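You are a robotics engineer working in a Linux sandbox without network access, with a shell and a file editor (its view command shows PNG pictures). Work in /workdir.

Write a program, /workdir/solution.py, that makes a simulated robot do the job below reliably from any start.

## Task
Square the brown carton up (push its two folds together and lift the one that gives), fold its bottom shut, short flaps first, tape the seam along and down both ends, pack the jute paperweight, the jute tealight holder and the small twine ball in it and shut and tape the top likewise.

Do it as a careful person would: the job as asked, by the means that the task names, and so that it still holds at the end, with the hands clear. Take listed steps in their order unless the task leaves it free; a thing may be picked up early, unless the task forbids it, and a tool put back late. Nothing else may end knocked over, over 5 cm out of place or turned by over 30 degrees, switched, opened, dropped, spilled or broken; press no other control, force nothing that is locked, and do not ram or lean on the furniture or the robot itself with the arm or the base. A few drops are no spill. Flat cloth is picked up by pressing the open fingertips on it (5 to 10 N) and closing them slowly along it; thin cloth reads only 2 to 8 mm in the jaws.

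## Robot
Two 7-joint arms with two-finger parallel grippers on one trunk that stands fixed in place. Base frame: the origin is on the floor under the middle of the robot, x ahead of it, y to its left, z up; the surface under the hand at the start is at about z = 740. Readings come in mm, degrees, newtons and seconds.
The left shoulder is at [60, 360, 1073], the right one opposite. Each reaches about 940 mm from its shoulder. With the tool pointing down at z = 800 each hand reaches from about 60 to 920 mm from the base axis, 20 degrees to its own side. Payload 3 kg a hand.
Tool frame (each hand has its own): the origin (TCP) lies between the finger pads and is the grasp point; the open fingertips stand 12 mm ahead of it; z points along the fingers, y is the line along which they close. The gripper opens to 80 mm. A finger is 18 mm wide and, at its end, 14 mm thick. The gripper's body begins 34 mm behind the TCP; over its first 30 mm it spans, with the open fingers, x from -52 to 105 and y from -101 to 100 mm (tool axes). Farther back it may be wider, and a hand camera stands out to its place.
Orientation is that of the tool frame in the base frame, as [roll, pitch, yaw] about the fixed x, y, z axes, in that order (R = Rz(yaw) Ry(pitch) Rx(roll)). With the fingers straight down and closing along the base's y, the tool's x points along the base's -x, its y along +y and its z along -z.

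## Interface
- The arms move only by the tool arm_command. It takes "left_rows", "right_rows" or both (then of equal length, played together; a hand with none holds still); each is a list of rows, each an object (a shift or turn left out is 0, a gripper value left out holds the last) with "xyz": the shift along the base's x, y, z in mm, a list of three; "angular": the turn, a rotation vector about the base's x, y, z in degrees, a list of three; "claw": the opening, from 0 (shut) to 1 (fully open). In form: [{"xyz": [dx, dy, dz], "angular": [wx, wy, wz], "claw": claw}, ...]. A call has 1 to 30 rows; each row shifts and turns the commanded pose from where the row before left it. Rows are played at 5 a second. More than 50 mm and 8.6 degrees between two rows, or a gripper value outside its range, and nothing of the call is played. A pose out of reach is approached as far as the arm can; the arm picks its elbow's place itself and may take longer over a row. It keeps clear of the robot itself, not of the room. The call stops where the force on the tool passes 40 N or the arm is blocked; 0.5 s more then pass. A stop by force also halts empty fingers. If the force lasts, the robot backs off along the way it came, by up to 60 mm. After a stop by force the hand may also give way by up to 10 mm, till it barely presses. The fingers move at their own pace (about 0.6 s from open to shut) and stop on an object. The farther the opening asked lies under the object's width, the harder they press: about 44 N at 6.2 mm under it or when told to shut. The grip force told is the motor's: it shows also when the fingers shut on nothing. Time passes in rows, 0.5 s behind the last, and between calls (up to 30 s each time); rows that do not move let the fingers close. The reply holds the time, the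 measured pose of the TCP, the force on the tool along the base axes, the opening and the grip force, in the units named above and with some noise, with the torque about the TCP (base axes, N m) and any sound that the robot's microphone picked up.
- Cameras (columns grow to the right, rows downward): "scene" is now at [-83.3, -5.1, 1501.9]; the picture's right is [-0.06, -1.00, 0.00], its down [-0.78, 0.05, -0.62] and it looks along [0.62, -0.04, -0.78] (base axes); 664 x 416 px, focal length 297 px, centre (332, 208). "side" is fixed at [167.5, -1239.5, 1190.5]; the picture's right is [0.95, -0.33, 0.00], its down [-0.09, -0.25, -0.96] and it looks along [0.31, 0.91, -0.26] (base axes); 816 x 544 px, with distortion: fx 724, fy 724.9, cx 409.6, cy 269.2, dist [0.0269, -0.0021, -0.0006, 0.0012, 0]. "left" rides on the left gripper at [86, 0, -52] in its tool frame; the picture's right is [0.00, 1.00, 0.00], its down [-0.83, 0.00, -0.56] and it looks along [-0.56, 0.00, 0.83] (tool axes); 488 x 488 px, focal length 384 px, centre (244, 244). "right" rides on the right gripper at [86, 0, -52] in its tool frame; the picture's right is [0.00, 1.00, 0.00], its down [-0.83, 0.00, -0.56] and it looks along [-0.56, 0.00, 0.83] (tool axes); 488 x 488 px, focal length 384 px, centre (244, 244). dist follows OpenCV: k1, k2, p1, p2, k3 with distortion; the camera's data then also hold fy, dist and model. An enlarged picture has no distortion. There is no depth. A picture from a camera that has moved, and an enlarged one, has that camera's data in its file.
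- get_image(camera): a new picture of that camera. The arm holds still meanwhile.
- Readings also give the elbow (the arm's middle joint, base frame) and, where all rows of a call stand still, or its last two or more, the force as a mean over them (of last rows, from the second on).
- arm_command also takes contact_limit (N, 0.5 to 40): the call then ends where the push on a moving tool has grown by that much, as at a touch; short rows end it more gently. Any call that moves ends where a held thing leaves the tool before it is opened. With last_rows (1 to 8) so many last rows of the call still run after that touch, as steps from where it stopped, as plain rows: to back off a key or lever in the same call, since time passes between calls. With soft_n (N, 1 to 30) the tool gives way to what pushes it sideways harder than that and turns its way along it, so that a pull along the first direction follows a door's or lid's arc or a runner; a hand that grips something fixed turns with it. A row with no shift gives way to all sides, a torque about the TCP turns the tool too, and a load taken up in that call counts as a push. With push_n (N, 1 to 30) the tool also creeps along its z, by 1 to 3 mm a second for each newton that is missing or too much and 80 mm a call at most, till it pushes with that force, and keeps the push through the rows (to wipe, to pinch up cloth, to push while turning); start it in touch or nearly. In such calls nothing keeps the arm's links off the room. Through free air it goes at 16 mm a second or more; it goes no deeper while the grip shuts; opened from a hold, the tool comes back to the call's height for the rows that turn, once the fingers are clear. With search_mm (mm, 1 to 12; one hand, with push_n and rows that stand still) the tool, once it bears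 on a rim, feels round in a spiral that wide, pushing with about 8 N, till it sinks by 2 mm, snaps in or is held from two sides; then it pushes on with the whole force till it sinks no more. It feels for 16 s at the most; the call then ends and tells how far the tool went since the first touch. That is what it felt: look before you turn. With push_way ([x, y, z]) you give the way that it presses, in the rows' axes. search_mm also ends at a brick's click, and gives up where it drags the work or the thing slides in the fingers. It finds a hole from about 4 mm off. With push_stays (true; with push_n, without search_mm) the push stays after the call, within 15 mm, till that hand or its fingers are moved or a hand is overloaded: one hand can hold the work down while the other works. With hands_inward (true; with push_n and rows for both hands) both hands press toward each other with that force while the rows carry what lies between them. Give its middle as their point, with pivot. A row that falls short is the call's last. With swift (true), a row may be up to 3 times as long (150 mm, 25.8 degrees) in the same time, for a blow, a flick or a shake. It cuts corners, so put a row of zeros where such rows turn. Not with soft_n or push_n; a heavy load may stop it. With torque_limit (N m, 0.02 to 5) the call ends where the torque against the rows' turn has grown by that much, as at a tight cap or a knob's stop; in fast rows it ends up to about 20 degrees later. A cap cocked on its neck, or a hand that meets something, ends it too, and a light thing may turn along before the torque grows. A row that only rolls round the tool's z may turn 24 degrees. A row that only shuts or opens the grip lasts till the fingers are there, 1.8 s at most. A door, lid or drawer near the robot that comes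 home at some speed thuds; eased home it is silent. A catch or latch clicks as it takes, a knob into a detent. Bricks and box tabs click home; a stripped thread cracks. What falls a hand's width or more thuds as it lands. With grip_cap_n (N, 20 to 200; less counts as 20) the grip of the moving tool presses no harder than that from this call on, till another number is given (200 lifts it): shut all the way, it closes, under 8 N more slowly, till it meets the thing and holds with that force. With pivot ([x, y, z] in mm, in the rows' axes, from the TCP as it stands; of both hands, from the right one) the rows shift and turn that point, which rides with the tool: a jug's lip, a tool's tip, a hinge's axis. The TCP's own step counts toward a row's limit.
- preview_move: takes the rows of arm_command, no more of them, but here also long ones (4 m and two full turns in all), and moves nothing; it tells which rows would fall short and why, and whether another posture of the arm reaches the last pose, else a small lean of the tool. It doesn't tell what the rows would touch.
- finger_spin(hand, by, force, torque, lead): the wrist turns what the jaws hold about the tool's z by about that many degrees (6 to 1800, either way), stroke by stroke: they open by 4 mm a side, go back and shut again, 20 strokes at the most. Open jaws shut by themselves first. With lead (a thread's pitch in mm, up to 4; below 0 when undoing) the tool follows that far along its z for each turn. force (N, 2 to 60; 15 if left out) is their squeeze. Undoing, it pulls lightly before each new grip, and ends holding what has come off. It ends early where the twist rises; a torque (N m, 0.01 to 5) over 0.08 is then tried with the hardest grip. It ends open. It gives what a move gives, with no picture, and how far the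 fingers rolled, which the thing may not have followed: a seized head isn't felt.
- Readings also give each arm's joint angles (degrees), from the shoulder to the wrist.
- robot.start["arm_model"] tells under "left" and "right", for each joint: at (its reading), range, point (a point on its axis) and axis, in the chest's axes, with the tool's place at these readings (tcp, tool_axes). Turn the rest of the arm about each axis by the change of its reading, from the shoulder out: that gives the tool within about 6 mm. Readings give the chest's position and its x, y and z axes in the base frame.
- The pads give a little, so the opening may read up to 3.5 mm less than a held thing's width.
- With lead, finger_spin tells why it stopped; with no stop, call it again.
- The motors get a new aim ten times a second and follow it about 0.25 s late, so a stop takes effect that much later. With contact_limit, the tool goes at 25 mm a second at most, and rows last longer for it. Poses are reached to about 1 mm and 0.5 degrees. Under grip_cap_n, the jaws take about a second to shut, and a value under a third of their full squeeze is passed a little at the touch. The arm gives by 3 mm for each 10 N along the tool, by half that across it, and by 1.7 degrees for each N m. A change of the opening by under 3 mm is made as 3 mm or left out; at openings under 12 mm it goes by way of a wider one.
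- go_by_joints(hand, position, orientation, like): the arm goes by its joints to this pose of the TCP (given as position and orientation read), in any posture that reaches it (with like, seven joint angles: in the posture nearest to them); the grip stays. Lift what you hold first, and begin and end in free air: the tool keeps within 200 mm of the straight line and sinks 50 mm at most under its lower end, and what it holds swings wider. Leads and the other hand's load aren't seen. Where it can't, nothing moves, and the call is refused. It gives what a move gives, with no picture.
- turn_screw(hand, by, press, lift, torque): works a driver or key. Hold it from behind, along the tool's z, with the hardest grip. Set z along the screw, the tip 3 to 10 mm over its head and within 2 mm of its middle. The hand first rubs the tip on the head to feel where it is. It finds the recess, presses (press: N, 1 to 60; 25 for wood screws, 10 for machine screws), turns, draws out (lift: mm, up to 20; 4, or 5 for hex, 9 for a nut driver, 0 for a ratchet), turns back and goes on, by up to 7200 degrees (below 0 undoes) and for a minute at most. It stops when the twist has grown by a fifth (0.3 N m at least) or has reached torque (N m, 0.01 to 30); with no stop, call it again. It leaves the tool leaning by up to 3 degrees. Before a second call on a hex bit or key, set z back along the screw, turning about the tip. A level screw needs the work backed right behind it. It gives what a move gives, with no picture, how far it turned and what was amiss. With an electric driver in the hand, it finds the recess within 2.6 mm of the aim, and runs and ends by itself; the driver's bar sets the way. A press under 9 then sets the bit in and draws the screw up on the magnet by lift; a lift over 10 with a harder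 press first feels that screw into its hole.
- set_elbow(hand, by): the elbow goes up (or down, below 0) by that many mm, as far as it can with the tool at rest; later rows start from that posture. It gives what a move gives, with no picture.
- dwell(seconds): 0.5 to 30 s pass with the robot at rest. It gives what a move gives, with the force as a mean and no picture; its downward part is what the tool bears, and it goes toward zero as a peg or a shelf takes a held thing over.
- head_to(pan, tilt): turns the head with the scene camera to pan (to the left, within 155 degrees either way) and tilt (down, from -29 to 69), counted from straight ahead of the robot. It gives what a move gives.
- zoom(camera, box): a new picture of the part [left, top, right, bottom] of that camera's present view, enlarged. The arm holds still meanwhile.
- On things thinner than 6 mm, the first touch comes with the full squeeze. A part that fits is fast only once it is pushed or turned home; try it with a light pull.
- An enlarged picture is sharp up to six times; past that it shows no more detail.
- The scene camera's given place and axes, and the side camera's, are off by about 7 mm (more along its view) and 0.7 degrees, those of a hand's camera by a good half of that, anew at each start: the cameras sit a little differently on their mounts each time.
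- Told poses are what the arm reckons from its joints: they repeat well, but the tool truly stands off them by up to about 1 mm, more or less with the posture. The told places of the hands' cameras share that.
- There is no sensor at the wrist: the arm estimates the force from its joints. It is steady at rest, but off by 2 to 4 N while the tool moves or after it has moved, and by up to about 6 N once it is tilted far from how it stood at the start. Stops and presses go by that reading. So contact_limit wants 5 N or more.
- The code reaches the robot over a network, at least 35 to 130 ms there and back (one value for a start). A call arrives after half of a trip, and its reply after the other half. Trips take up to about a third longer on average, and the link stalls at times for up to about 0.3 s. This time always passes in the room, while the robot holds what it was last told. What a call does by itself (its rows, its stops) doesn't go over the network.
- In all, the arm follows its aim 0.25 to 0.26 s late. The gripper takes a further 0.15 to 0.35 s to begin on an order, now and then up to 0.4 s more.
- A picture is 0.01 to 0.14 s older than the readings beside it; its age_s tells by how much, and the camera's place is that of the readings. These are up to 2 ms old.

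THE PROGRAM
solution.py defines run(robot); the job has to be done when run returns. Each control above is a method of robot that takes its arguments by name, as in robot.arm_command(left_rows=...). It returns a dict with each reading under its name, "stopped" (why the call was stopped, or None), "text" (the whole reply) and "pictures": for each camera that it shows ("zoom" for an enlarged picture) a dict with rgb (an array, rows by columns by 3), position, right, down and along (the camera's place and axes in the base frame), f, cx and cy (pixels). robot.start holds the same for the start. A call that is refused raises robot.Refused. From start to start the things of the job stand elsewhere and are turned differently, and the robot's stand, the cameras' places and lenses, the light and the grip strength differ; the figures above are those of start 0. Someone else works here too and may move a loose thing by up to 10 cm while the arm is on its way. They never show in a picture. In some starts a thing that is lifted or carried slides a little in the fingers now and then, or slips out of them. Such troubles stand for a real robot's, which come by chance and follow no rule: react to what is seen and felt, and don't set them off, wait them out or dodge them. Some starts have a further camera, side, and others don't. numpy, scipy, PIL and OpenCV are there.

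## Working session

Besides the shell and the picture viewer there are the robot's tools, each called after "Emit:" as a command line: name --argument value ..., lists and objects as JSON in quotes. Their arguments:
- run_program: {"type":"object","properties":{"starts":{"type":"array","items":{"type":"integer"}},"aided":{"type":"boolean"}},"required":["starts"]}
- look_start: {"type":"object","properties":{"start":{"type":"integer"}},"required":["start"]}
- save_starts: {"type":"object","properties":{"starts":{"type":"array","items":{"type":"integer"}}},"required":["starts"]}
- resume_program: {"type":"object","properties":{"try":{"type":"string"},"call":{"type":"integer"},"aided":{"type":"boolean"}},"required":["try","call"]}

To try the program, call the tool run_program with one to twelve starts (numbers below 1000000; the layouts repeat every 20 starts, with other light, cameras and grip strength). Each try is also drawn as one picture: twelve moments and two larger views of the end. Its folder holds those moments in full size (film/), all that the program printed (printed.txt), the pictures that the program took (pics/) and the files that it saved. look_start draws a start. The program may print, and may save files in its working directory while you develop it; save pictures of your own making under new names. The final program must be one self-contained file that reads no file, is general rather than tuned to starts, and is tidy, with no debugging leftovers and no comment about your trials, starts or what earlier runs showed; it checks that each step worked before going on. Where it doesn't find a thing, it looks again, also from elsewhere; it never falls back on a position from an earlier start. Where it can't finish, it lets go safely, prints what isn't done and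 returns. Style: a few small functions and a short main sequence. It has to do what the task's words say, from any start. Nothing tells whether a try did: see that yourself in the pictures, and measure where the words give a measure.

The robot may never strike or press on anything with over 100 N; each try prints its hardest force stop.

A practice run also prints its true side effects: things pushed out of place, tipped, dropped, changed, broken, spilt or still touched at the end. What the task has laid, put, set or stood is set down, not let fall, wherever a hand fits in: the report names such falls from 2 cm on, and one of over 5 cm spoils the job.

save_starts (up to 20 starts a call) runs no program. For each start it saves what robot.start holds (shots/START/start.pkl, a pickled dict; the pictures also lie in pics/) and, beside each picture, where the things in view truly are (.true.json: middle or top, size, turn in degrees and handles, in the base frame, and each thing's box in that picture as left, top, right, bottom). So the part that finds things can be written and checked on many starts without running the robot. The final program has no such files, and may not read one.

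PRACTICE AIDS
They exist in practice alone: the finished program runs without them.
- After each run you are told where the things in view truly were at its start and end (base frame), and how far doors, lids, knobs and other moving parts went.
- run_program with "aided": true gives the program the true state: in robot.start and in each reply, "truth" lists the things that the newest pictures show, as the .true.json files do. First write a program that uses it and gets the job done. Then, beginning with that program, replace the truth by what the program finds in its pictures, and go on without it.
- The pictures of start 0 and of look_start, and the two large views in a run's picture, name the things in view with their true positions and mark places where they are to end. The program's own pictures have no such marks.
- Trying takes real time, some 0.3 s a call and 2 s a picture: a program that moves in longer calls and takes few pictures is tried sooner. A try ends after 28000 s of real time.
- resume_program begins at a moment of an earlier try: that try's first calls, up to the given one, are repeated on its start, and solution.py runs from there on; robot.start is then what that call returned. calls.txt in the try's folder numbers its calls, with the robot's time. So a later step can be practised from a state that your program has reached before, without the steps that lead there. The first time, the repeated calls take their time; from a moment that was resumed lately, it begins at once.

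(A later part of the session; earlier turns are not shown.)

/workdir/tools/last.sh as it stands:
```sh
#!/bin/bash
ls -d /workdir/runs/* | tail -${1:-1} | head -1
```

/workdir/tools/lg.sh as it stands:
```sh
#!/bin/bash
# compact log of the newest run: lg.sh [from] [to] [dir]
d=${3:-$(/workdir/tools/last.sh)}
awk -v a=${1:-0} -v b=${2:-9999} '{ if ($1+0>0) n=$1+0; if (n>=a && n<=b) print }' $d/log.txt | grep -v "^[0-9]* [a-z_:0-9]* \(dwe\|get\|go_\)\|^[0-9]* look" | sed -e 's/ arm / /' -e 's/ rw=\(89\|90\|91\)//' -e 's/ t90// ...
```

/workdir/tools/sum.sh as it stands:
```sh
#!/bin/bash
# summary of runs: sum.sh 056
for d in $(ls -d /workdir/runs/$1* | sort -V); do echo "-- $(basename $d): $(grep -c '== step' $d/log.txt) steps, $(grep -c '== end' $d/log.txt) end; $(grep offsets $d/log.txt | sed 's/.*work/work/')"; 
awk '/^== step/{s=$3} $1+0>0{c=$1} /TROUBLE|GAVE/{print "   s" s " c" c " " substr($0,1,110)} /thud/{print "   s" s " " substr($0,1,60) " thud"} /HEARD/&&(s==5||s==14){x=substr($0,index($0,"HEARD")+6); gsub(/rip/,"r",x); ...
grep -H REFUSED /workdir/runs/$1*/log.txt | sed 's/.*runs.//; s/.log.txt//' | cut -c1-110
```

Emit:
run_program --starts '[23,27,28,40,41,42,45,52]' --aided true

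```text
start 23: the program ran to its end; ended at 1041 s after 555 calls; force stops 0; side effects: none; picture: runs/073_start23/film.png
truly, at the start (base frame, mm): brown carton middle [470.0, -240.0, 742.0], turned -90.0 degrees; jute paperweight middle [505.0, 95.0, 765.0], turned -153.0 degrees; brown carton inside top [425.0, -240.0, 828.0], turned -90.0 degrees; jute tealight holder middle [459.0, 184.0, 769.0], turned -153.0 degrees; small twine ball middle [551.0, 6.0, 770.0], turned -153.0 degrees; project board middle [505.0, 95.0, 744.0], turned -153.0 degrees; brown carton back wall middle [470.0, -410.0, 752.0], turned to 178.0 degrees (shut 90.0, open 0.0); brown carton back top flap middle [564.0, -410.0, 752.0], turned to 0.0 degrees (shut 90.0, open 0.0); brown carton right wall middle [470.0, -445.0, 745.0], turned to 2.0 degrees (shut 90.0, open 0.0); brown carton right top flap middle [560.0, -445.0, 745.0], turned to -0.0 degrees (shut 90.0, open 0.0); brown carton back bottom flap middle [376.0, -410.0, 752.0], turned to 0.0 degrees (shut 90.0, open 0.0); brown carton right bottom flap middle [380.0, -445.0, 745.0], turned to -0.0 degrees (shut 90.0, open 0.0); red tape gun middle [500.0, -629.0, 769.0], turned 0.0 degrees; brown carton left wall middle [470.0, -205.0, 749.0], turned to 2.0 degrees (shut 90.0, open 0.0); brown carton front top flap middle [564.0, -240.0, 742.0], turned to 0.0 degrees (shut 90.0, open 0.0); carton leaflet middle [765.0, -295.0, 873.0], turned -90.0 degrees
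truly, at the end (base frame, mm): brown carton middle [474.0, -184.0, 792.0], turned -89.0 degrees; jute paperweight middle [408.0, -93.0, 764.0], turned -178.0 degrees; brown carton inside top [387.0, -186.0, 748.0], turned -89.0 degrees; jute tealight holder middle [411.0, -268.0, 767.0], turned -124.0 degrees; small twine ball middle [407.0, -186.0, 764.0], turned -121.0 degrees; red tape gun middle [499.0, -630.0, 769.0], turned 0.0 degrees; brown carton right wall middle [390.0, -309.0, 792.0], turned to 89.3 degrees (shut 90.0, open 0.0); brown carton right top flap middle [388.0, -266.0, 839.0], turned to 90.0 degrees (shut 90.0, open 0.0); lining kit tray middle [610.0, 608.0, 758.0], turned -90.0 degrees
truly, parts that move: brown carton back wall turns from 90 (shut) to 0 (open) degrees: 178 at the start, 49.4 to 178 on the way, 90.7 at the end; brown carton back top flap turns from 90 (shut) to 0 (open) degrees: 0 at the start, -2.8 to 90.3 on the way, 90.3 at the end; brown carton right wall turns from 90 (shut) to 0 (open) degrees: 2 at the start, 2 to 130.6 on the way, 89.3 at the end; brown carton right top flap turns from 90 (shut) to 0 (open) degrees: -0 at the start, -2.1 to 124.6 on the way, 90 at the end; brown carton back bottom flap turns from 90 (shut) to 0 (open) degrees: 0 at the start, -0.4 to 90.3 on the way, 90 at the end; brown carton right bottom flap turns from 90 (shut) to 0 (open) degrees: -0 at the start, -0 to 128.4 on the way, 89.7 at the end; brown carton left wall turns from 90 (shut) to 0 (open) degrees: 2 at the start, 2 to 130.6 on the way, 89.3 at the end; brown carton front top flap turns from 90 (shut) to 0 (open) degrees: 0 at the start, 0 to 90.3 on the way, 90.2 at the end

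start 27: the program ran to its end; ended at 1037 s after 574 calls; force stops 0; side effects: none; picture: runs/073_start27/film.png
truly, at the start (base frame, mm): jute paperweight middle [566.0, 148.0, 765.0], turned 98.0 degrees; brown carton inside top [425.0, -140.0, 828.0], turned -90.0 degrees; jute tealight holder middle [665.0, 163.0, 769.0], turned 98.0 degrees; small twine ball middle [467.0, 134.0, 770.0], turned 98.0 degrees; brown carton back top flap middle [564.0, -310.0, 752.0], turned to 0.0 degrees (shut 90.0, open 0.0); carton leaflet middle [765.0, -195.0, 873.0], turned -90.0 degrees; brown carton right top flap middle [560.0, -345.0, 745.0], turned to -0.0 degrees (shut 90.0, open 0.0); brown carton back wall middle [470.0, -310.0, 752.0], turned to 178.0 degrees (shut 90.0, open 0.0); brown carton front top flap middle [564.0, -140.0, 742.0], turned to 0.0 degrees (shut 90.0, open 0.0); brown carton right wall middle [470.0, -345.0, 745.0], turned to 2.0 degrees (shut 90.0, open 0.0); brown carton left top flap middle [560.0, -105.0, 749.0], turned to 0.0 degrees (shut 90.0, open 0.0); brown carton left wall middle [470.0, -105.0, 749.0], turned to 2.0 degrees (shut 90.0, open 0.0); brown carton back bottom flap middle [376.0, -310.0, 752.0], turned to 0.0 degrees (shut 90.0, open 0.0); brown carton right bottom flap middle [380.0, -345.0, 745.0], turned to -0.0 degrees (shut 90.0, open 0.0); project board middle [566.0, 148.0, 744.0], turned 98.0 degrees; brown carton front bottom flap middle [376.0, -140.0, 742.0], turned to 0.0 degrees (shut 90.0, open 0.0)
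truly, at the end (base frame, mm): brown carton middle [475.0, -190.0, 792.0], turned -91.0 degrees; jute paperweight middle [413.0, -97.0, 764.0], turned 180.0 degrees; brown carton inside top [389.0, -189.0, 748.0], turned -91.0 degrees; jute tealight holder middle [410.0, -269.0, 767.0], turned 111.0 degrees; small twine ball middle [410.0, -192.0, 764.0], turned 120.0 degrees; red tape gun middle [498.0, -531.0, 769.0], turned 0.0 degrees; brown carton right top flap middle [387.0, -268.0, 839.0], turned to 90.0 degrees (shut 90.0, open 0.0); brown carton right wall middle [386.0, -311.0, 792.0], turned to 89.3 degrees (shut 90.0, open 0.0); brown carton front top flap middle [432.0, -189.0, 843.0], turned to 90.2 degrees (shut 90.0, open 0.0); brown carton right bottom flap middle [387.0, -268.0, 745.0], turned to 89.7 degrees (shut 90.0, open 0.0); brown carton back top flap middle [345.0, -190.0, 843.0], turned to 90.3 degrees (shut 90.0, open 0.0); lining kit tray middle [610.0, 708.0, 758.0], turned -90.0 degrees; brown carton back wall middle [302.0, -189.0, 792.0], turned to 90.7 degrees (shut 90.0, open 0.0); brown carton front bottom flap middle [432.0, -189.0, 742.0], turned to 90.0 degrees (shut 90.0, open 0.0)
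truly, parts that move: brown carton back top flap turns from 90 (shut) to 0 (open) degrees: 0 at the start, -3.6 to 90.3 on the way, 90.3 at the end; brown carton right top flap turns from 90 (shut) to 0 (open) degrees: -0 at the start, -2 to 124.5 on the way, 90 at the end; brown carton back wall turns from 90 (shut) to 0 (open) degrees: 178 at the start, 49.8 to 178 on the way, 90.7 at the end; brown carton front top flap turns from 90 (shut) to 0 (open) degrees: 0 at the start, 0 to 90.3 on the way, 90.2 at the end; brown carton right wall turns from 90 (shut) to 0 (open) degrees: 2 at the start, 2 to 130.2 on the way, 89.3 at the end; brown carton left top flap turns from 90 (shut) to 0 (open) degrees: 0 at the start, -1.1 to 123.9 on the way, 90 at the end; brown carton left wall turns from 90 (shut) to 0 (open) degrees: 2 at the start, 2 to 130.2 on the way, 89.3 at the end; brown carton back bottom flap turns from 90 (shut) to 0 (open) degrees: 0 at the start, -0.2 to 90.3 on the way, 90 at the end
Trouble: the jute tealight holder was missed.

start 28: the program ran to its end; ended at 1047 s after 581 calls; force stops 0; side effects: none; picture: runs/073_start28/film.png
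truly, at the start (base frame, mm): brown carton middle [660.0, -217.0, 742.0], turned -61.0 degrees; jute paperweight middle [751.0, 112.0, 765.0], turned 35.0 degrees; brown carton inside top [621.0, -238.0, 828.0], turned -61.0 degrees; jute tealight holder middle [809.0, 31.0, 769.0], turned 35.0 degrees; small twine ball middle [693.0, 194.0, 770.0], turned 35.0 degrees; brown carton left bottom flap middle [564.0, -229.0, 749.0], turned to 0.0 degrees (shut 90.0, open 0.0); brown carton front bottom flap middle [578.0, -262.0, 742.0], turned to 0.0 degrees (shut 90.0, open 0.0); brown carton left wall middle [643.0, -186.0, 749.0], turned to 2.0 degrees (shut 90.0, open 0.0); brown carton back bottom flap middle [660.0, -411.0, 752.0], turned to 0.0 degrees (shut 90.0, open 0.0); brown carton back wall middle [742.0, -366.0, 752.0], turned to 178.0 degrees (shut 90.0, open 0.0); brown carton right bottom flap middle [680.0, -440.0, 745.0], turned to -0.0 degrees (shut 90.0, open 0.0); brown carton left top flap middle [722.0, -143.0, 749.0], turned to 0.0 degrees (shut 90.0, open 0.0); brown carton right wall middle [759.0, -397.0, 745.0], turned to 2.0 degrees (shut 90.0, open 0.0); brown carton front top flap middle [743.0, -171.0, 742.0], turned to 0.0 degrees (shut 90.0, open 0.0); brown carton back top flap middle [824.0, -320.0, 752.0], turned to 0.0 degrees (shut 90.0, open 0.0); project board middle [751.0, 112.0, 744.0], turned 35.0 degrees
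truly, at the end (base frame, mm): brown carton middle [627.0, -49.0, 876.0], turned -157.0 degrees; jute paperweight middle [751.0, 112.0, 765.0], turned 35.0 degrees; brown carton inside top [660.0, -129.0, 921.0], turned -157.0 degrees; jute tealight holder middle [809.0, 31.0, 769.0], turned 35.0 degrees; small twine ball middle [693.0, 194.0, 770.0], turned 35.0 degrees
truly, parts that move: brown carton left bottom flap turns from 90 (shut) to 0 (open) degrees: 0 at the start, -2.6 to 124.5 on the way, 89.9 at the end; brown carton front bottom flap turns from 90 (shut) to 0 (open) degrees: 0 at the start, -8.6 to 90.3 on the way, 90.2 at the end; brown carton left wall turns from 90 (shut) to 0 (open) degrees: 2 at the start, 2 to 132.3 on the way, 87.8 at the end; brown carton back bottom flap turns from 90 (shut) to 0 (open) degrees: 0 at the start, -1.5 to 90.2 on the way, 89.9 at the end; brown carton back wall turns from 90 (shut) to 0 (open) degrees: 178 at the start, 47.7 to 178 on the way, 92.2 at the end; brown carton right bottom flap turns from 90 (shut) to 0 (open) degrees: -0 at the start, -0.3 to 118.8 on the way, 89.9 at the end; brown carton left top flap turns from 90 (shut) to 0 (open) degrees: 0 at the start, -0.1 to 1.4 on the way, 0.7 at the end; brown carton right wall turns from 90 (shut) to 0 (open) degrees: 2 at the start, 2 to 132.3 on the way, 87.8 at the end
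Trouble: the tape has a gap.
Trouble: the tape has a gap.
Trouble: the right hand fell short.
GAVE UP 5

start 40: the program ran to its end; ended at 1062 s after 562 calls; force stops 0; side effects: none; picture: runs/073_start40/film.png
truly, at the start (base frame, mm): jute paperweight middle [496.0, 182.0, 765.0], turned 20.0 degrees; brown carton inside top [503.0, -156.0, 828.0], turned -83.0 degrees; jute tealight holder middle [530.0, 88.0, 769.0], turned 20.0 degrees; small twine ball middle [462.0, 276.0, 770.0], turned 20.0 degrees; brown carton back bottom flap middle [474.0, -330.0, 752.0], turned to 0.0 degrees (shut 90.0, open 0.0); brown carton back wall middle [568.0, -319.0, 752.0], turned to 178.0 degrees (shut 90.0, open 0.0); brown carton right bottom flap middle [482.0, -365.0, 745.0], turned to -0.0 degrees (shut 90.0, open 0.0); brown carton right wall middle [572.0, -354.0, 745.0], turned to 2.0 degrees (shut 90.0, open 0.0); brown carton back top flap middle [661.0, -308.0, 752.0], turned to 0.0 degrees (shut 90.0, open 0.0); brown carton front bottom flap middle [454.0, -162.0, 742.0], turned to 0.0 degrees (shut 90.0, open 0.0); project board middle [496.0, 182.0, 744.0], turned 20.0 degrees; brown carton right top flap middle [661.0, -343.0, 745.0], turned to -0.0 degrees (shut 90.0, open 0.0); brown carton left bottom flap middle [454.0, -126.0, 749.0], turned to 0.0 degrees (shut 90.0, open 0.0); brown carton left wall middle [543.0, -116.0, 749.0], turned to 2.0 degrees (shut 90.0, open 0.0); brown carton front top flap middle [640.0, -139.0, 742.0], turned to 0.0 degrees (shut 90.0, open 0.0); brown carton left top flap middle [632.0, -105.0, 749.0], turned to 0.0 degrees (shut 90.0, open 0.0)
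truly, at the end (base frame, mm): brown carton middle [474.0, -181.0, 792.0], turned -90.0 degrees; jute paperweight middle [410.0, -90.0, 764.0], turned 0.0 degrees; brown carton inside top [387.0, -182.0, 748.0], turned -90.0 degrees; jute tealight holder middle [412.0, -260.0, 767.0], turned 41.0 degrees; small twine ball middle [408.0, -181.0, 764.0], turned 44.0 degrees; red tape gun middle [482.0, -566.0, 769.0], turned 0.0 degrees; brown carton right wall middle [388.0, -304.0, 792.0], turned to 89.3 degrees (shut 90.0, open 0.0); brown carton right top flap middle [387.0, -261.0, 839.0], turned to 90.0 degrees (shut 90.0, open 0.0); brown carton right bottom flap middle [387.0, -261.0, 745.0], turned to 89.7 degrees (shut 90.0, open 0.0); brown carton front top flap middle [431.0, -181.0, 843.0], turned to 90.2 degrees (shut 90.0, open 0.0); brown carton back top flap middle [344.0, -184.0, 843.0], turned to 90.3 degrees (shut 90.0, open 0.0); lining kit tray middle [610.0, 708.0, 758.0], turned -90.0 degrees
truly, parts that move: brown carton back bottom flap turns from 90 (shut) to 0 (open) degrees: 0 at the start, -0.2 to 90.3 on the way, 90 at the end; brown carton back wall turns from 90 (shut) to 0 (open) degrees: 178 at the start, 48.6 to 178 on the way, 90.7 at the end; brown carton right bottom flap turns from 90 (shut) to 0 (open) degrees: -0 at the start, -0 to 125.2 on the way, 89.7 at the end; brown carton right wall turns from 90 (shut) to 0 (open) degrees: 2 at the start, 2 to 131.4 on the way, 89.3 at the end; brown carton back top flap turns from 90 (shut) to 0 (open) degrees: 0 at the start, -1.9 to 90.3 on the way, 90.3 at the end; brown carton front bottom flap turns from 90 (shut) to 0 (open) degrees: 0 at the start, -2.4 to 90.3 on the way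, 90 at the end; brown carton right top flap turns from 90 (shut) to 0 (open) degrees: -0 at the start, -1.5 to 124.2 on the way, 90 at the end; brown carton left bottom flap turns from 90 (shut) to 0 (open) degrees: 0 at the start, -3.7 to 125.8 on the way, 89.7 at the end

start 41: the program ran to its end; ended at 1014 s after 540 calls; force stops 0; side effects: none; picture: runs/073_start41/film.png
truly, at the start (base frame, mm): brown carton middle [420.0, -90.0, 742.0], turned -90.0 degrees; jute paperweight middle [431.0, 269.0, 765.0], turned -32.0 degrees; brown carton inside top [375.0, -90.0, 828.0], turned -90.0 degrees; jute tealight holder middle [378.0, 184.0, 769.0], turned -32.0 degrees; small twine ball middle [483.0, 354.0, 770.0], turned -32.0 degrees; brown carton left top flap middle [510.0, -55.0, 749.0], turned to 0.0 degrees (shut 90.0, open 0.0); brown carton front top flap middle [514.0, -90.0, 742.0], turned to 0.0 degrees (shut 90.0, open 0.0); carton leaflet middle [715.0, -145.0, 873.0], turned -90.0 degrees; brown carton left wall middle [420.0, -55.0, 749.0], turned to 2.0 degrees (shut 90.0, open 0.0); brown carton back top flap middle [514.0, -260.0, 752.0], turned to 0.0 degrees (shut 90.0, open 0.0); brown carton back wall middle [420.0, -260.0, 752.0], turned to 178.0 degrees (shut 90.0, open 0.0); brown carton left bottom flap middle [330.0, -55.0, 749.0], turned to 0.0 degrees (shut 90.0, open 0.0); brown carton front bottom flap middle [326.0, -90.0, 742.0], turned to 0.0 degrees (shut 90.0, open 0.0); brown carton back bottom flap middle [326.0, -260.0, 752.0], turned to 0.0 degrees (shut 90.0, open 0.0); project board middle [431.0, 269.0, 744.0], turned -32.0 degrees; red tape gun middle [450.0, -479.0, 769.0],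 turned 0.0 degrees
truly, at the end (base frame, mm): brown carton middle [473.0, -175.0, 792.0], turned -90.0 degrees; jute paperweight middle [410.0, -91.0, 763.0], turned 2.0 degrees; brown carton inside top [386.0, -175.0, 748.0], turned -90.0 degrees; jute tealight holder middle [407.0, -260.0, 767.0], turned -18.0 degrees; small twine ball middle [407.0, -176.0, 764.0], turned -17.0 degrees; red tape gun middle [451.0, -480.0, 769.0], turned 0.0 degrees; brown carton right top flap middle [386.0, -255.0, 839.0], turned to 90.0 degrees (shut 90.0, open 0.0); brown carton right wall middle [386.0, -298.0, 792.0], turned to 89.5 degrees (shut 90.0, open 0.0); brown carton front top flap middle [430.0, -175.0, 843.0], turned to 90.2 degrees (shut 90.0, open 0.0); brown carton back top flap middle [342.0, -177.0, 843.0], turned to 90.3 degrees (shut 90.0, open 0.0); brown carton back wall middle [299.0, -177.0, 792.0], turned to 90.5 degrees (shut 90.0, open 0.0); brown carton front bottom flap middle [430.0, -175.0, 742.0], turned to 90.0 degrees (shut 90.0, open 0.0); brown carton back bottom flap middle [342.0, -177.0, 742.0], turned to 90.0 degrees (shut 90.0, open 0.0); brown carton left top flap middle [386.0, -97.0, 839.0], turned to 90.0 degrees (shut 90.0, open 0.0); lining kit tray middle [560.0, 758.0, 758.0], turned -90.0 degrees
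truly, parts that move: brown carton left top flap turns from 90 (shut) to 0 (open) degrees: 0 at the start, -0.5 to 123.4 on the way, 90 at the end; brown carton front top flap turns from 90 (shut) to 0 (open) degrees: 0 at the start, -0.1 to 90.3 on the way, 90.2 at the end; brown carton left wall turns from 90 (shut) to 0 (open) degrees: 2 at the start, 2 to 130.2 on the way, 89.5 at the end; brown carton back top flap turns from 90 (shut) to 0 (open) degrees: 0 at the start, -1.2 to 90.3 on the way, 90.3 at the end; brown carton back wall turns from 90 (shut) to 0 (open) degrees: 178 at the start, 49.8 to 178 on the way, 90.5 at the end; brown carton left bottom flap turns from 90 (shut) to 0 (open) degrees: 0 at the start, -3.7 to 122.2 on the way, 89.7 at the end; brown carton front bottom flap turns from 90 (shut) to 0 (open) degrees: 0 at the start, -1.6 to 90.3 on the way, 90 at the end; brown carton back bottom flap turns from 90 (shut) to 0 (open) degrees: 0 at the start, 0 to 90.3 on the way, 90 at the end

start 42: the program ran to its end; ended at 1136 s after 619 calls; force stops 0; side effects: none; picture: runs/073_start42/film.png
truly, at the start (base frame, mm): brown carton middle [409.0, -45.0, 742.0], turned -104.0 degrees; jute paperweight middle [472.0, 290.0, 765.0], turned -45.0 degrees; brown carton inside top [366.0, -34.0, 828.0], turned -104.0 degrees; jute tealight holder middle [401.0, 219.0, 769.0], turned -45.0 degrees; small twine ball middle [542.0, 361.0, 770.0], turned -45.0 degrees; brown carton left wall middle [418.0, -11.0, 749.0], turned to 2.0 degrees (shut 90.0, open 0.0); brown carton left bottom flap middle [331.0, 11.0, 749.0], turned to 0.0 degrees (shut 90.0, open 0.0); brown carton left top flap middle [505.0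, -33.0, 749.0], turned to 0.0 degrees (shut 90.0, open 0.0); project board middle [472.0, 290.0, 744.0], turned -45.0 degrees; brown carton front bottom flap middle [318.0, -22.0, 742.0], turned to 0.0 degrees (shut 90.0, open 0.0); brown carton front top flap middle [500.0, -68.0, 742.0], turned to 0.0 degrees (shut 90.0, open 0.0); brown carton back wall middle [368.0, -210.0, 752.0], turned to 178.0 degrees (shut 90.0, open 0.0); carton leaflet middle [683.0, -96.0, 873.0], turned -89.0 degrees; brown carton back bottom flap middle [277.0, -187.0, 752.0], turned to 0.0 degrees (shut 90.0, open 0.0); brown carton back top flap middle [459.0, -233.0, 752.0], turned to 0.0 degrees (shut 90.0, open 0.0); brown carton right bottom flap middle [272.0, -222.0, 745.0], turned to -0.0 degrees (shut 90.0, open 0.0)
truly, at the end (base frame, mm): brown carton middle [474.0, -172.0, 792.0], turned -90.0 degrees; jute paperweight middle [409.0, -79.0, 764.0], turned 0.0 degrees; brown carton inside top [387.0, -172.0, 748.0], turned -90.0 degrees; jute tealight holder middle [411.0, -244.0, 767.0], turned -36.0 degrees; small twine ball middle [406.0, -171.0, 764.0], turned -36.0 degrees; brown carton right top flap middle [387.0, -250.0, 839.0], turned to 90.0 degrees (shut 90.0, open 0.0); brown carton right wall middle [386.0, -294.0, 792.0], turned to 90.0 degrees (shut 90.0, open 0.0); red tape gun middle [480.0, -406.0, 769.0], turned -6.0 degrees; brown carton front top flap middle [431.0, -172.0, 843.0], turned to 90.2 degrees (shut 90.0, open 0.0); brown carton back top flap middle [343.0, -171.0, 843.0], turned to 90.3 degrees (shut 90.0, open 0.0); brown carton right bottom flap middle [387.0, -250.0, 745.0], turned to 89.7 degrees (shut 90.0, open 0.0); brown carton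 back wall middle [300.0, -171.0, 792.0], turned to 90.0 degrees (shut 90.0, open 0.0); brown carton left top flap middle [387.0, -93.0, 839.0], turned to 90.0 degrees (shut 90.0, open 0.0); brown carton front bottom flap middle [431.0, -172.0, 742.0], turned to 90.0 degrees (shut 90.0, open 0.0); brown carton back bottom flap middle [343.0, -171.0, 742.0], turned to 90.0 degrees (shut 90.0, open 0.0); brown carton left bottom flap middle [387.0, -93.0, 745.0], turned to 89.7 degrees (shut 90.0, open 0.0)
truly, parts that move: brown carton left wall turns from 90 (shut) to 0 (open) degrees: 2 at the start, 2 to 129.3 on the way, 90 at the end; brown carton left bottom flap turns from 90 (shut) to 0 (open) degrees: 0 at the start, -3.7 to 125.6 on the way, 89.7 at the end; brown carton left top flap turns from 90 (shut) to 0 (open) degrees: 0 at the start, -1 to 125.1 on the way, 90 at the end; brown carton front bottom flap turns from 90 (shut) to 0 (open) degrees: 0 at the start, -2.9 to 90.3 on the way, 90 at the end; brown carton front top flap turns from 90 (shut) to 0 (open) degrees: 0 at the start, 0 to 90.3 on the way, 90.2 at the end; brown carton back wall turns from 90 (shut) to 0 (open) degrees: 178 at the start, 50.7 to 178 on the way, 90 at the end; brown carton back bottom flap turns from 90 (shut) to 0 (open) degrees: 0 at the start, -0.1 to 90.3 on the way, 90 at the end; brown carton back top flap turns from 90 (shut) to 0 (open) degrees: 0 at the start, -1.5 to 90.3 on the way, 90.3 at the end
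Trouble: the arm was stopped (stopped in row 16 (right hand): the held thing left the tool; the commanded pose is now the measured one).
Trouble: the arm was stopped (stopped in row 5 (left hand): the held thing left the tool; the commanded pose is now the measured one).

start 45: the program ran to its end; ended at 1223 s after 608 calls; force stops 1, the hardest at 40 N; side effects: none; picture: runs/073_start45/film.png
truly, at the start (base frame, mm): jute paperweight middle [703.0, 113.0, 765.0], turned -158.0 degrees; brown carton inside top [592.0, -210.0, 828.0], turned -89.0 degrees; jute tealight holder middle [666.0, 206.0, 769.0], turned -158.0 degrees; small twine ball middle [741.0, 21.0, 770.0], turned -158.0 degrees; brown carton back bottom flap middle [546.0, -381.0, 752.0], turned to 0.0 degrees (shut 90.0, open 0.0); brown carton right bottom flap middle [550.0, -416.0, 745.0], turned to -0.0 degrees (shut 90.0, open 0.0); brown carton back wall middle [639.0, -379.0, 752.0], turned to 178.0 degrees (shut 90.0, open 0.0); brown carton front bottom flap middle [543.0, -211.0, 742.0], turned to 0.0 degrees (shut 90.0, open 0.0); brown carton left bottom flap middle [546.0, -176.0, 749.0], turned to 0.0 degrees (shut 90.0, open 0.0); brown carton right wall middle [640.0, -415.0, 745.0], turned to 2.0 degrees (shut 90.0, open 0.0); brown carton left wall middle [636.0, -174.0, 749.0], turned to 2.0 degrees (shut 90.0, open 0.0); brown carton back top flap middle [733.0, -378.0, 752.0], turned to 0.0 degrees (shut 90.0, open 0.0); project board middle [703.0, 113.0, 744.0], turned -158.0 degrees; brown carton right top flap middle [730.0, -413.0, 745.0], turned to -0.0 degrees (shut 90.0, open 0.0); brown carton front top flap middle [730.0,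 -208.0, 742.0], turned to 0.0 degrees (shut 90.0, open 0.0); brown carton left top flap middle [726.0, -173.0, 749.0], turned to 0.0 degrees (shut 90.0, open 0.0)
truly, at the end (base frame, mm): brown carton middle [669.0, -162.0, 792.0], turned -90.0 degrees; jute paperweight middle [606.0, -109.0, 763.0], turned -178.0 degrees; brown carton inside top [583.0, -162.0, 748.0], turned -90.0 degrees; jute tealight holder middle [605.0, -256.0, 767.0], turned -135.0 degrees; small twine ball middle [601.0, -165.0, 764.0], turned -136.0 degrees; red tape gun middle [764.0, -625.0, 769.0], turned -1.0 degrees; brown carton right wall middle [582.0, -286.0, 792.0], turned to 88.2 degrees (shut 90.0, open 0.0); brown carton right top flap middle [581.0, -243.0, 839.0], turned to 90.0 degrees (shut 90.0, open 0.0)
truly, parts that move: brown carton back bottom flap turns from 90 (shut) to 0 (open) degrees: 0 at the start, -1.3 to 90.3 on the way, 90 at the end; brown carton right bottom flap turns from 90 (shut) to 0 (open) degrees: -0 at the start, -0.1 to 125.8 on the way, 89.7 at the end; brown carton back wall turns from 90 (shut) to 0 (open) degrees: 178 at the start, 54.7 to 178 on the way, 91.8 at the end; brown carton front bottom flap turns from 90 (shut) to 0 (open) degrees: 0 at the start, -4 to 90.3 on the way, 90 at the end; brown carton left bottom flap turns from 90 (shut) to 0 (open) degrees: 0 at the start, -4.5 to 118.6 on the way, 89.7 at the end; brown carton right wall turns from 90 (shut) to 0 (open) degrees: 2 at the start, 2 to 125.3 on the way, 88.2 at the end; brown carton left wall turns from 90 (shut) to 0 (open) degrees: 2 at the start, 2 to 125.3 on the way, 88.2 at the end; brown carton back top flap turns from 90 (shut) to 0 (open) degrees: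 0 at the start, -4 to 90.3 on the way, 90.3 at the end

start 52: the program ran to its end; ended at 1029 s after 534 calls; force stops 0; side effects: none; picture: runs/073_start52/film.png
truly, at the start (base frame, mm): brown carton middle [420.0, -140.0, 742.0], turned -90.0 degrees; jute paperweight middle [551.0, 145.0, 765.0], turned -92.0 degrees; brown carton inside top [375.0, -140.0, 828.0], turned -90.0 degrees; jute tealight holder middle [451.0, 148.0, 769.0], turned -92.0 degrees; small twine ball middle [651.0, 142.0, 770.0], turned -92.0 degrees; brown carton back top flap middle [514.0, -310.0, 752.0], turned to 0.0 degrees (shut 90.0, open 0.0); carton leaflet middle [715.0, -195.0, 873.0], turned -90.0 degrees; brown carton back wall middle [420.0, -310.0, 752.0], turned to 178.0 degrees (shut 90.0, open 0.0); project board middle [551.0, 145.0, 744.0], turned -92.0 degrees; red tape gun middle [450.0, -529.0, 769.0], turned 0.0 degrees; brown carton front top flap middle [514.0, -140.0, 742.0], turned to 0.0 degrees (shut 90.0, open 0.0); brown carton left top flap middle [510.0, -105.0, 749.0], turned to 0.0 degrees (shut 90.0, open 0.0); brown carton back bottom flap middle [326.0, -310.0, 752.0], turned to 0.0 degrees (shut 90.0, open 0.0); brown carton left wall middle [420.0, -105.0, 749.0], turned to 2.0 degrees (shut 90.0, open 0.0); brown carton front bottom flap middle [326.0, -140.0, 742.0], turned to 0.0 degrees (shut 90.0, open 0.0); brown carton left bottom flap middle [330.0, -105.0, 749.0], turned to 0.0 degrees (shut 90.0, open 0.0)
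truly, at the end (base frame, mm): brown carton middle [472.0, -183.0, 792.0], turned -89.0 degrees; jute paperweight middle [405.0, -91.0, 764.0], turned 2.0 degrees; brown carton inside top [385.0, -184.0, 748.0], turned -89.0 degrees; jute tealight holder middle [410.0, -265.0, 767.0], turned -70.0 degrees; small twine ball middle [406.0, -184.0, 764.0], turned -68.0 degrees; red tape gun middle [450.0, -530.0, 769.0], turned 0.0 degrees; brown carton right top flap middle [386.0, -264.0, 839.0], turned to 90.0 degrees (shut 90.0, open 0.0); brown carton right wall middle [387.0, -307.0, 792.0], turned to 89.6 degrees (shut 90.0, open 0.0); brown carton front top flap middle [429.0, -184.0, 843.0], turned to 90.1 degrees (shut 90.0, open 0.0); brown carton back top flap middle [342.0, -186.0, 843.0], turned to 90.3 degrees (shut 90.0, open 0.0); lining kit tray middle [560.0, 708.0, 758.0], turned -90.0 degrees; brown carton back wall middle [298.0, -187.0, 792.0], turned to 90.4 degrees (shut 90.0, open 0.0)
truly, parts that move: brown carton back top flap turns from 90 (shut) to 0 (open) degrees: 0 at the start, -3.3 to 90.3 on the way, 90.3 at the end; brown carton back wall turns from 90 (shut) to 0 (open) degrees: 178 at the start, 51.4 to 178 on the way, 90.4 at the end; brown carton front top flap turns from 90 (shut) to 0 (open) degrees: 0 at the start, -0.1 to 90.2 on the way, 90.1 at the end; brown carton left top flap turns from 90 (shut) to 0 (open) degrees: 0 at the start, -1 to 123 on the way, 90 at the end; brown carton back bottom flap turns from 90 (shut) to 0 (open) degrees: 0 at the start, 0 to 90.3 on the way, 90 at the end; brown carton left wall turns from 90 (shut) to 0 (open) degrees: 2 at the start, 2 to 128.6 on the way, 89.6 at the end; brown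 carton front bottom flap turns from 90 (shut) to 0 (open) degrees: 0 at the start, -2.6 to 90.3 on the way, 90 at the end; brown carton left bottom flap turns from 90 (shut) to 0 (open) degrees: 0 at the start, -3.9 to 122.3 on the way, 89.7 at the end
```

```bash
cd /workdir; rm -rf dev/final_073; cp -r final dev/final_073; tools/sum.sh 073 | cut -c1-200
```

```text
-- 073_start23: 16 steps, 1 end; work [ 385. -170.] flat [ 415.  -322.2]
   g40.0 <6.5> r <15.7> r r <8.0> rrrrr r <8.8> r S <6.8> r <14.3> r r <9.1> rrrr r <11.5> r S
    min41 min56 min50
-- 073_start27: 16 steps, 1 end; work [ 385. -170.] flat [ 440.  -217.2]
   s10 c368 TROUBLE the jute tealight holder was missed
   g37.8 <6.3> r <16.6> r r <9.9> rrrrr r <10.5> r S <7.0> r <14.7> r r <9.3> rrrrr r <9.2> r S
    min42 min51 min56
-- 073_start28: 6 steps, 0 end; work [ 586.2 -150. ] flat [ 569.2 -289.5]
   s5 c352 TROUBLE the tape has a gap
   s5 c493 TROUBLE the tape has a gap
   s5 c569 TROUBLE the right hand fell short
   s5 c581 GAVE UP 5
   g0.1 <6.4> r <17.1> r r <8.6> rrrr r <18.2> r S <6.3> r <15.4> r r <7.4> rrrrr r <27.7> r S <6.1>
    min15[79 77 78 77 77 74 54 76 63 73 73 73 71 68 47 48 48 15] min9[79 78 76 76 77 74 52 74 66 74 73 74 71 68 46 47 49  9]
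-- 073_start40: 16 steps, 1 end; work [ 385. -170.] flat [ 455.  -235.7]
   g28.1 <6.2> r <17.6> r r <9.5> rrrrr r <11.7> r S <6.4> r <19.7> r r <10.8> rrrrrr r <12.0> r S
    min55 min57 min58
-- 073_start41: 16 steps, 1 end; work [ 385. -170.] flat [ 390.  -166.4]
   g22.3 <6.0> r <19.9> r r <9.1> rrrrr r <12.8> r S <6.8> r <19.6> r r <10.2> rrrrr r <12.3> r S
    min51 min50 min55
-- 073_start42: 16 steps, 1 end; work [ 385.  -156.4] flat [ 375.  -115.4]
   s5 234 roll:859 arm R[390 -383 1216] F[2 0 -1] w0.0 | bbf=51 Fb thud
   s5 c243 TROUBLE the arm was stopped (stopped in row 16 (right hand): the held thing left the tool; the commanded pose 
   s8 c405 TROUBLE the arm was stopped (stopped in row 5 (left hand): the held thing left the tool; the commanded pose is
   g20.5 <5.9> thudST <6.3> r <22.7> r r <5.4> rrrrr r <7.9> r S <6.2> r <23.0> r r <6.9> rrrrrr r <7.6> r S
    min59 min53 min62
-- 073_start45: 16 steps, 1 end; work [ 582.8 -167.3] flat [ 565.8 -292.4]
   g30.1 <6.6> r <17.9> rr r <6.4> rrrrrr r <14.0> r S <6.8> r <13.6> r r <7.4> rrrrrr r <11.3> r Sr S
    min39 min64 min61
-- 073_start52: 16 steps, 1 end; work [ 385. -170.] flat [ 390. -215.]
   g43.5 <6.2> r <15.5> r r <7.9> rrrr r <10.6> r S <6.6> r <15.1> r r <8.8> rrrr r <11.1> r S
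    min44 min52 min54
073_start42:545 REFUSED go_by_joints left [ 296. -129. 1019.] (it found no way there; nothing moved)
```

```bash
cd /workdir && tools/lg.sh 205 300 runs/073_start28 | grep -v "^   fit\|find:" | awk 'NR<=12 || NR>24' | cut -c1-130; tools/lg.sh 226 275 runs/073_start42 | cut -c1-130 | grep "thud\|fit\|drag\|topple\|right_gun" | head -20
```

```text
205 fold_long_flaps:723 R[650 -341 1027] F[0 0 2] w32.2 | Fbf=39 rbf=84 rw=88 C[486 -155 872] y-92 t88
206 pinch:710 R[652 -279 993] F[0 1 1] w32.2 | Fbf=38 rbf=84 rw=88 C[486 -155 872] y-92 t88
207 pinch:711 R[652 -279 994] F[0 0 2] w3.4 | Fbf=39 rbf=84 rw=88 C[485 -155 872] y-92 t88
208 fold:715 L[546 -57 960] F[1 -4 3] w3.3 | Fbf=60 rbf=87 rw=88 C[484 -155 872] y-92 t89
209 fold:715 R[594 -276 961] F[0 3 3] w3.4 | bbf=57 Fbf=60 rw=88 C[484 -156 871] y-92 t88
210 fold_long_flaps:727 L[552 -58 945] F[2 -2 4] w3.5 R[588 -277 945] F[-1 -1 1] w3.4 | bbf=73 Fbf=74 rw=88 C[483 -156 873] y-92 t
212 fold_long_flaps:729 L[535 -57 973] F[-1 -5 1] w3.3 R[605 -277 974] F[1 0 1] w3.4 | bbf=43 Fbf=46 rw=88 C[484 -155 872] y-92 t8
213 fold_long_flaps:730 L[535 -57 974] F[-1 -4 1] w16.3 R[605 -277 974] F[0 0 0] w16.3 | bbf=41 Fbf=42 rw=88 C[484 -155 871] y-92 
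214 fold_long_flaps:731 L[582 56 1097] F[-2 -5 0] w16.3 R[558 -390 1098] F[1 1 1] w16.3 
215 fold_long_flaps:732 R[557 -390 1098] F[1 1 2] w16.3 
217 fold_long_flaps:732 R[350 -600 1080] F[-1 0 0] w16.3 
218 set_creases:740 L[573 -128 1012] F[-2 1 1] w75.4 
240 turn_to:924 R[667 -280 1080] F[0 0 -1] w79.9 
242 turn_to:924 R[350 -599 1081] F[1 0 1] w79.9 | rbf=88 C[524 -93 876] y-157
258 grasp_gun:783 R[686 -622 874] F[1 2 0] w43.9 | bbf=50 C[524 -93 876] y-157
259 grasp_gun:784 R[686 -622 778] F[0 2 0] w43.9 
260 grasp_gun:785 R[686 -622 774] F[0 2 0] w43.9 | C[524 -93 876] y-157
261 grasp_gun:786 R[686 -622 774] F[0 2 0] w22.0 
263 hold_shut:848 L[350 600 1080] F[-2 0 1] w80.0 
265 hold_shut:849 L[553 -82 1103] F[-1 -2 0] w80.0 | bbf=50 Fbf=49 lbf=88 rbf=88 C[524 -93 876] y-157
266 hold_shut:850 L[552 -82 973] F[0 -4 0] w80.0 
268 hold_shut:852 L[557 -90 909] F[-3 -2 7] w80.0 | bbf=50 Fbf=87 C[523 -93 876] y-157
269 hold_shut:853 L[557 -90 906] F[-4 -2 8] w80.0 | bbf=50 C[524 -93 876] y-157
270 hold_shut:853 L[557 -90 906] F[-2 -3 12] w80.0 | bbf=50 C[523 -93 876] y-157
271 hold_shut:853 L[557 -90 906] F[-3 -2 13] w80.0 
   pressed 6.4 g 0.4 T [-7 -8 47]
272 tape:936 R[686 -622 924] F[1 2 -5] w22.0 
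273 roll:859 R[716 -116 1132] F[0 -1 -4] w22.0 
274 roll:859 R[701 -122 1066] F[0 0 -4] w22.0 
276 roll:859 R[695 -125 1066] F[3 0 -4] w22.0 
278 press:864 R[690 -127 1066] F[5 1 -4] w22.1 | bbf=50 C[523 -93 876] y-158 HEARD rip
279 press:864 R[688 -129 1065] F[5 1 -3] w22.2 | bbf=50 rw=88 C[523 -93 876] y-158
280 press:864 R[685 -129 1066] F[7 2 -5] w22.3 
281 press:864 R[683 -130 1066] F[7 2 -4] w22.4 | bbf=50 rw=88 C[523 -93 876] y-159
282 press:864 R[681 -131 1066] F[8 2 -4] w22.6 
   pressed 17.1 g 32.8 T [ 22 -82  22]
283 roll:859 R[684 -132 1108] F[6 1 -4] w22.6 | bbf=50 rw=88 C[523 -93 876] y-159 HEARD rip
284 roll:859 R[665 -157 1186] F[2 -1 -3] w22.0 | bbf=50 rw=88 C[523 -93 876] y-159
286 roll:859 R[659 -140 1130] F[1 -1 -1] w22.0 | bbf=86 rw=88 C[523 -93 876] y-159
287 lay_tape:875 R[659 -140 1128] F[0 0 0] w22.0 | bbf=88 rw=88 C[523 -93 876] y-159
288 lay_tape:875 R[660 -139 1125] F[0 0 -1] w22.0 | rw=88 C[523 -93 876] y-159
289 lay_tape:875 R[659 -140 1125] F[0 0 6] w22.0 | rw=88 C[523 -93 876] y-159 HEARD rip
   pressed 8.6 g 33.0 T [-33  46  40]
290 roll:859 R[443 -228 1125] F[2 1 8] w22.0 | rw=88 C[523 -93 876] y-159 HEARD rip, rip, rip, rip
291 roll:859 R[261 -301 997] F[2 0 -2] w22.0 | rw=88 C[523 -93 876] y-159
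293 press:864 R[264 -300 998] F[0 -2 -3] w22.0 
294 press:864 R[267 -298 998] F[0 -1 -3] w22.0 
295 press:864 R[270 -297 998] F[0 -1 -4] w22.0 
296 press:864 R[272 -296 998] F[-1 0 -4] w22.0 
297 press:864 R[274 -295 998] F[-3 -2 -2] w22.0 | rw=88 C[524 -93 876] y-158 HEARD rip
298 press:864 R[275 -295 998] F[-3 -2 -3] w22.0 | rw=88 C[524 -92 876] y-158
299 press:864 R[276 -294 998] F[-3 -3 -3] w22.0 | rw=88 C[525 -92 876] y-158
300 press:864 R[277 -294 998] F[-4 -2 -3] w22.0 | rw=88 C[525 -92 876] y-157
   pressed 18.2 g 32.9 T [-53  59  18]
234 roll:859 R[390 -383 1216] F[2 0 -1] w0.0 | bbf=51 Fbf=88 C[298 -155 876] y-90 HEARD thud STOP stopped in row 16 (right hand): 
   fit folded carton 0.64 [ 389. -155.  928.  -90.   53.] err [  0.7   1.    0.9   0.6 -17.1]
   fit tape gun 0.78 [ 246. -549.  770.   24.    0.] err 
   fit tape gun 0.51 [ 248. -547.  770.   25.    0.] err 
   fit tape gun 0.32 [ 244. -540.  770.   36.    0.] err 
   fit tape gun 0.86 [ 243. -549.  770.   24.    0.] err [0.2 0.9 0.  0.3 0. ]
   fit tape gun 0.65 [ 246. -548.  770.   24.    0.] err [3.1 2.2 0.  0.1 0. ]
   fit tape gun 0.36 [ 243. -546.  770.   33.    0.] err [0.2 4.6 0.  8.8 0. ]
   fit tape gun 0.81 [ 243. -549.  766.   24.    0.] err [-0.5  1.4 -5.   0.2  0. ]
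```

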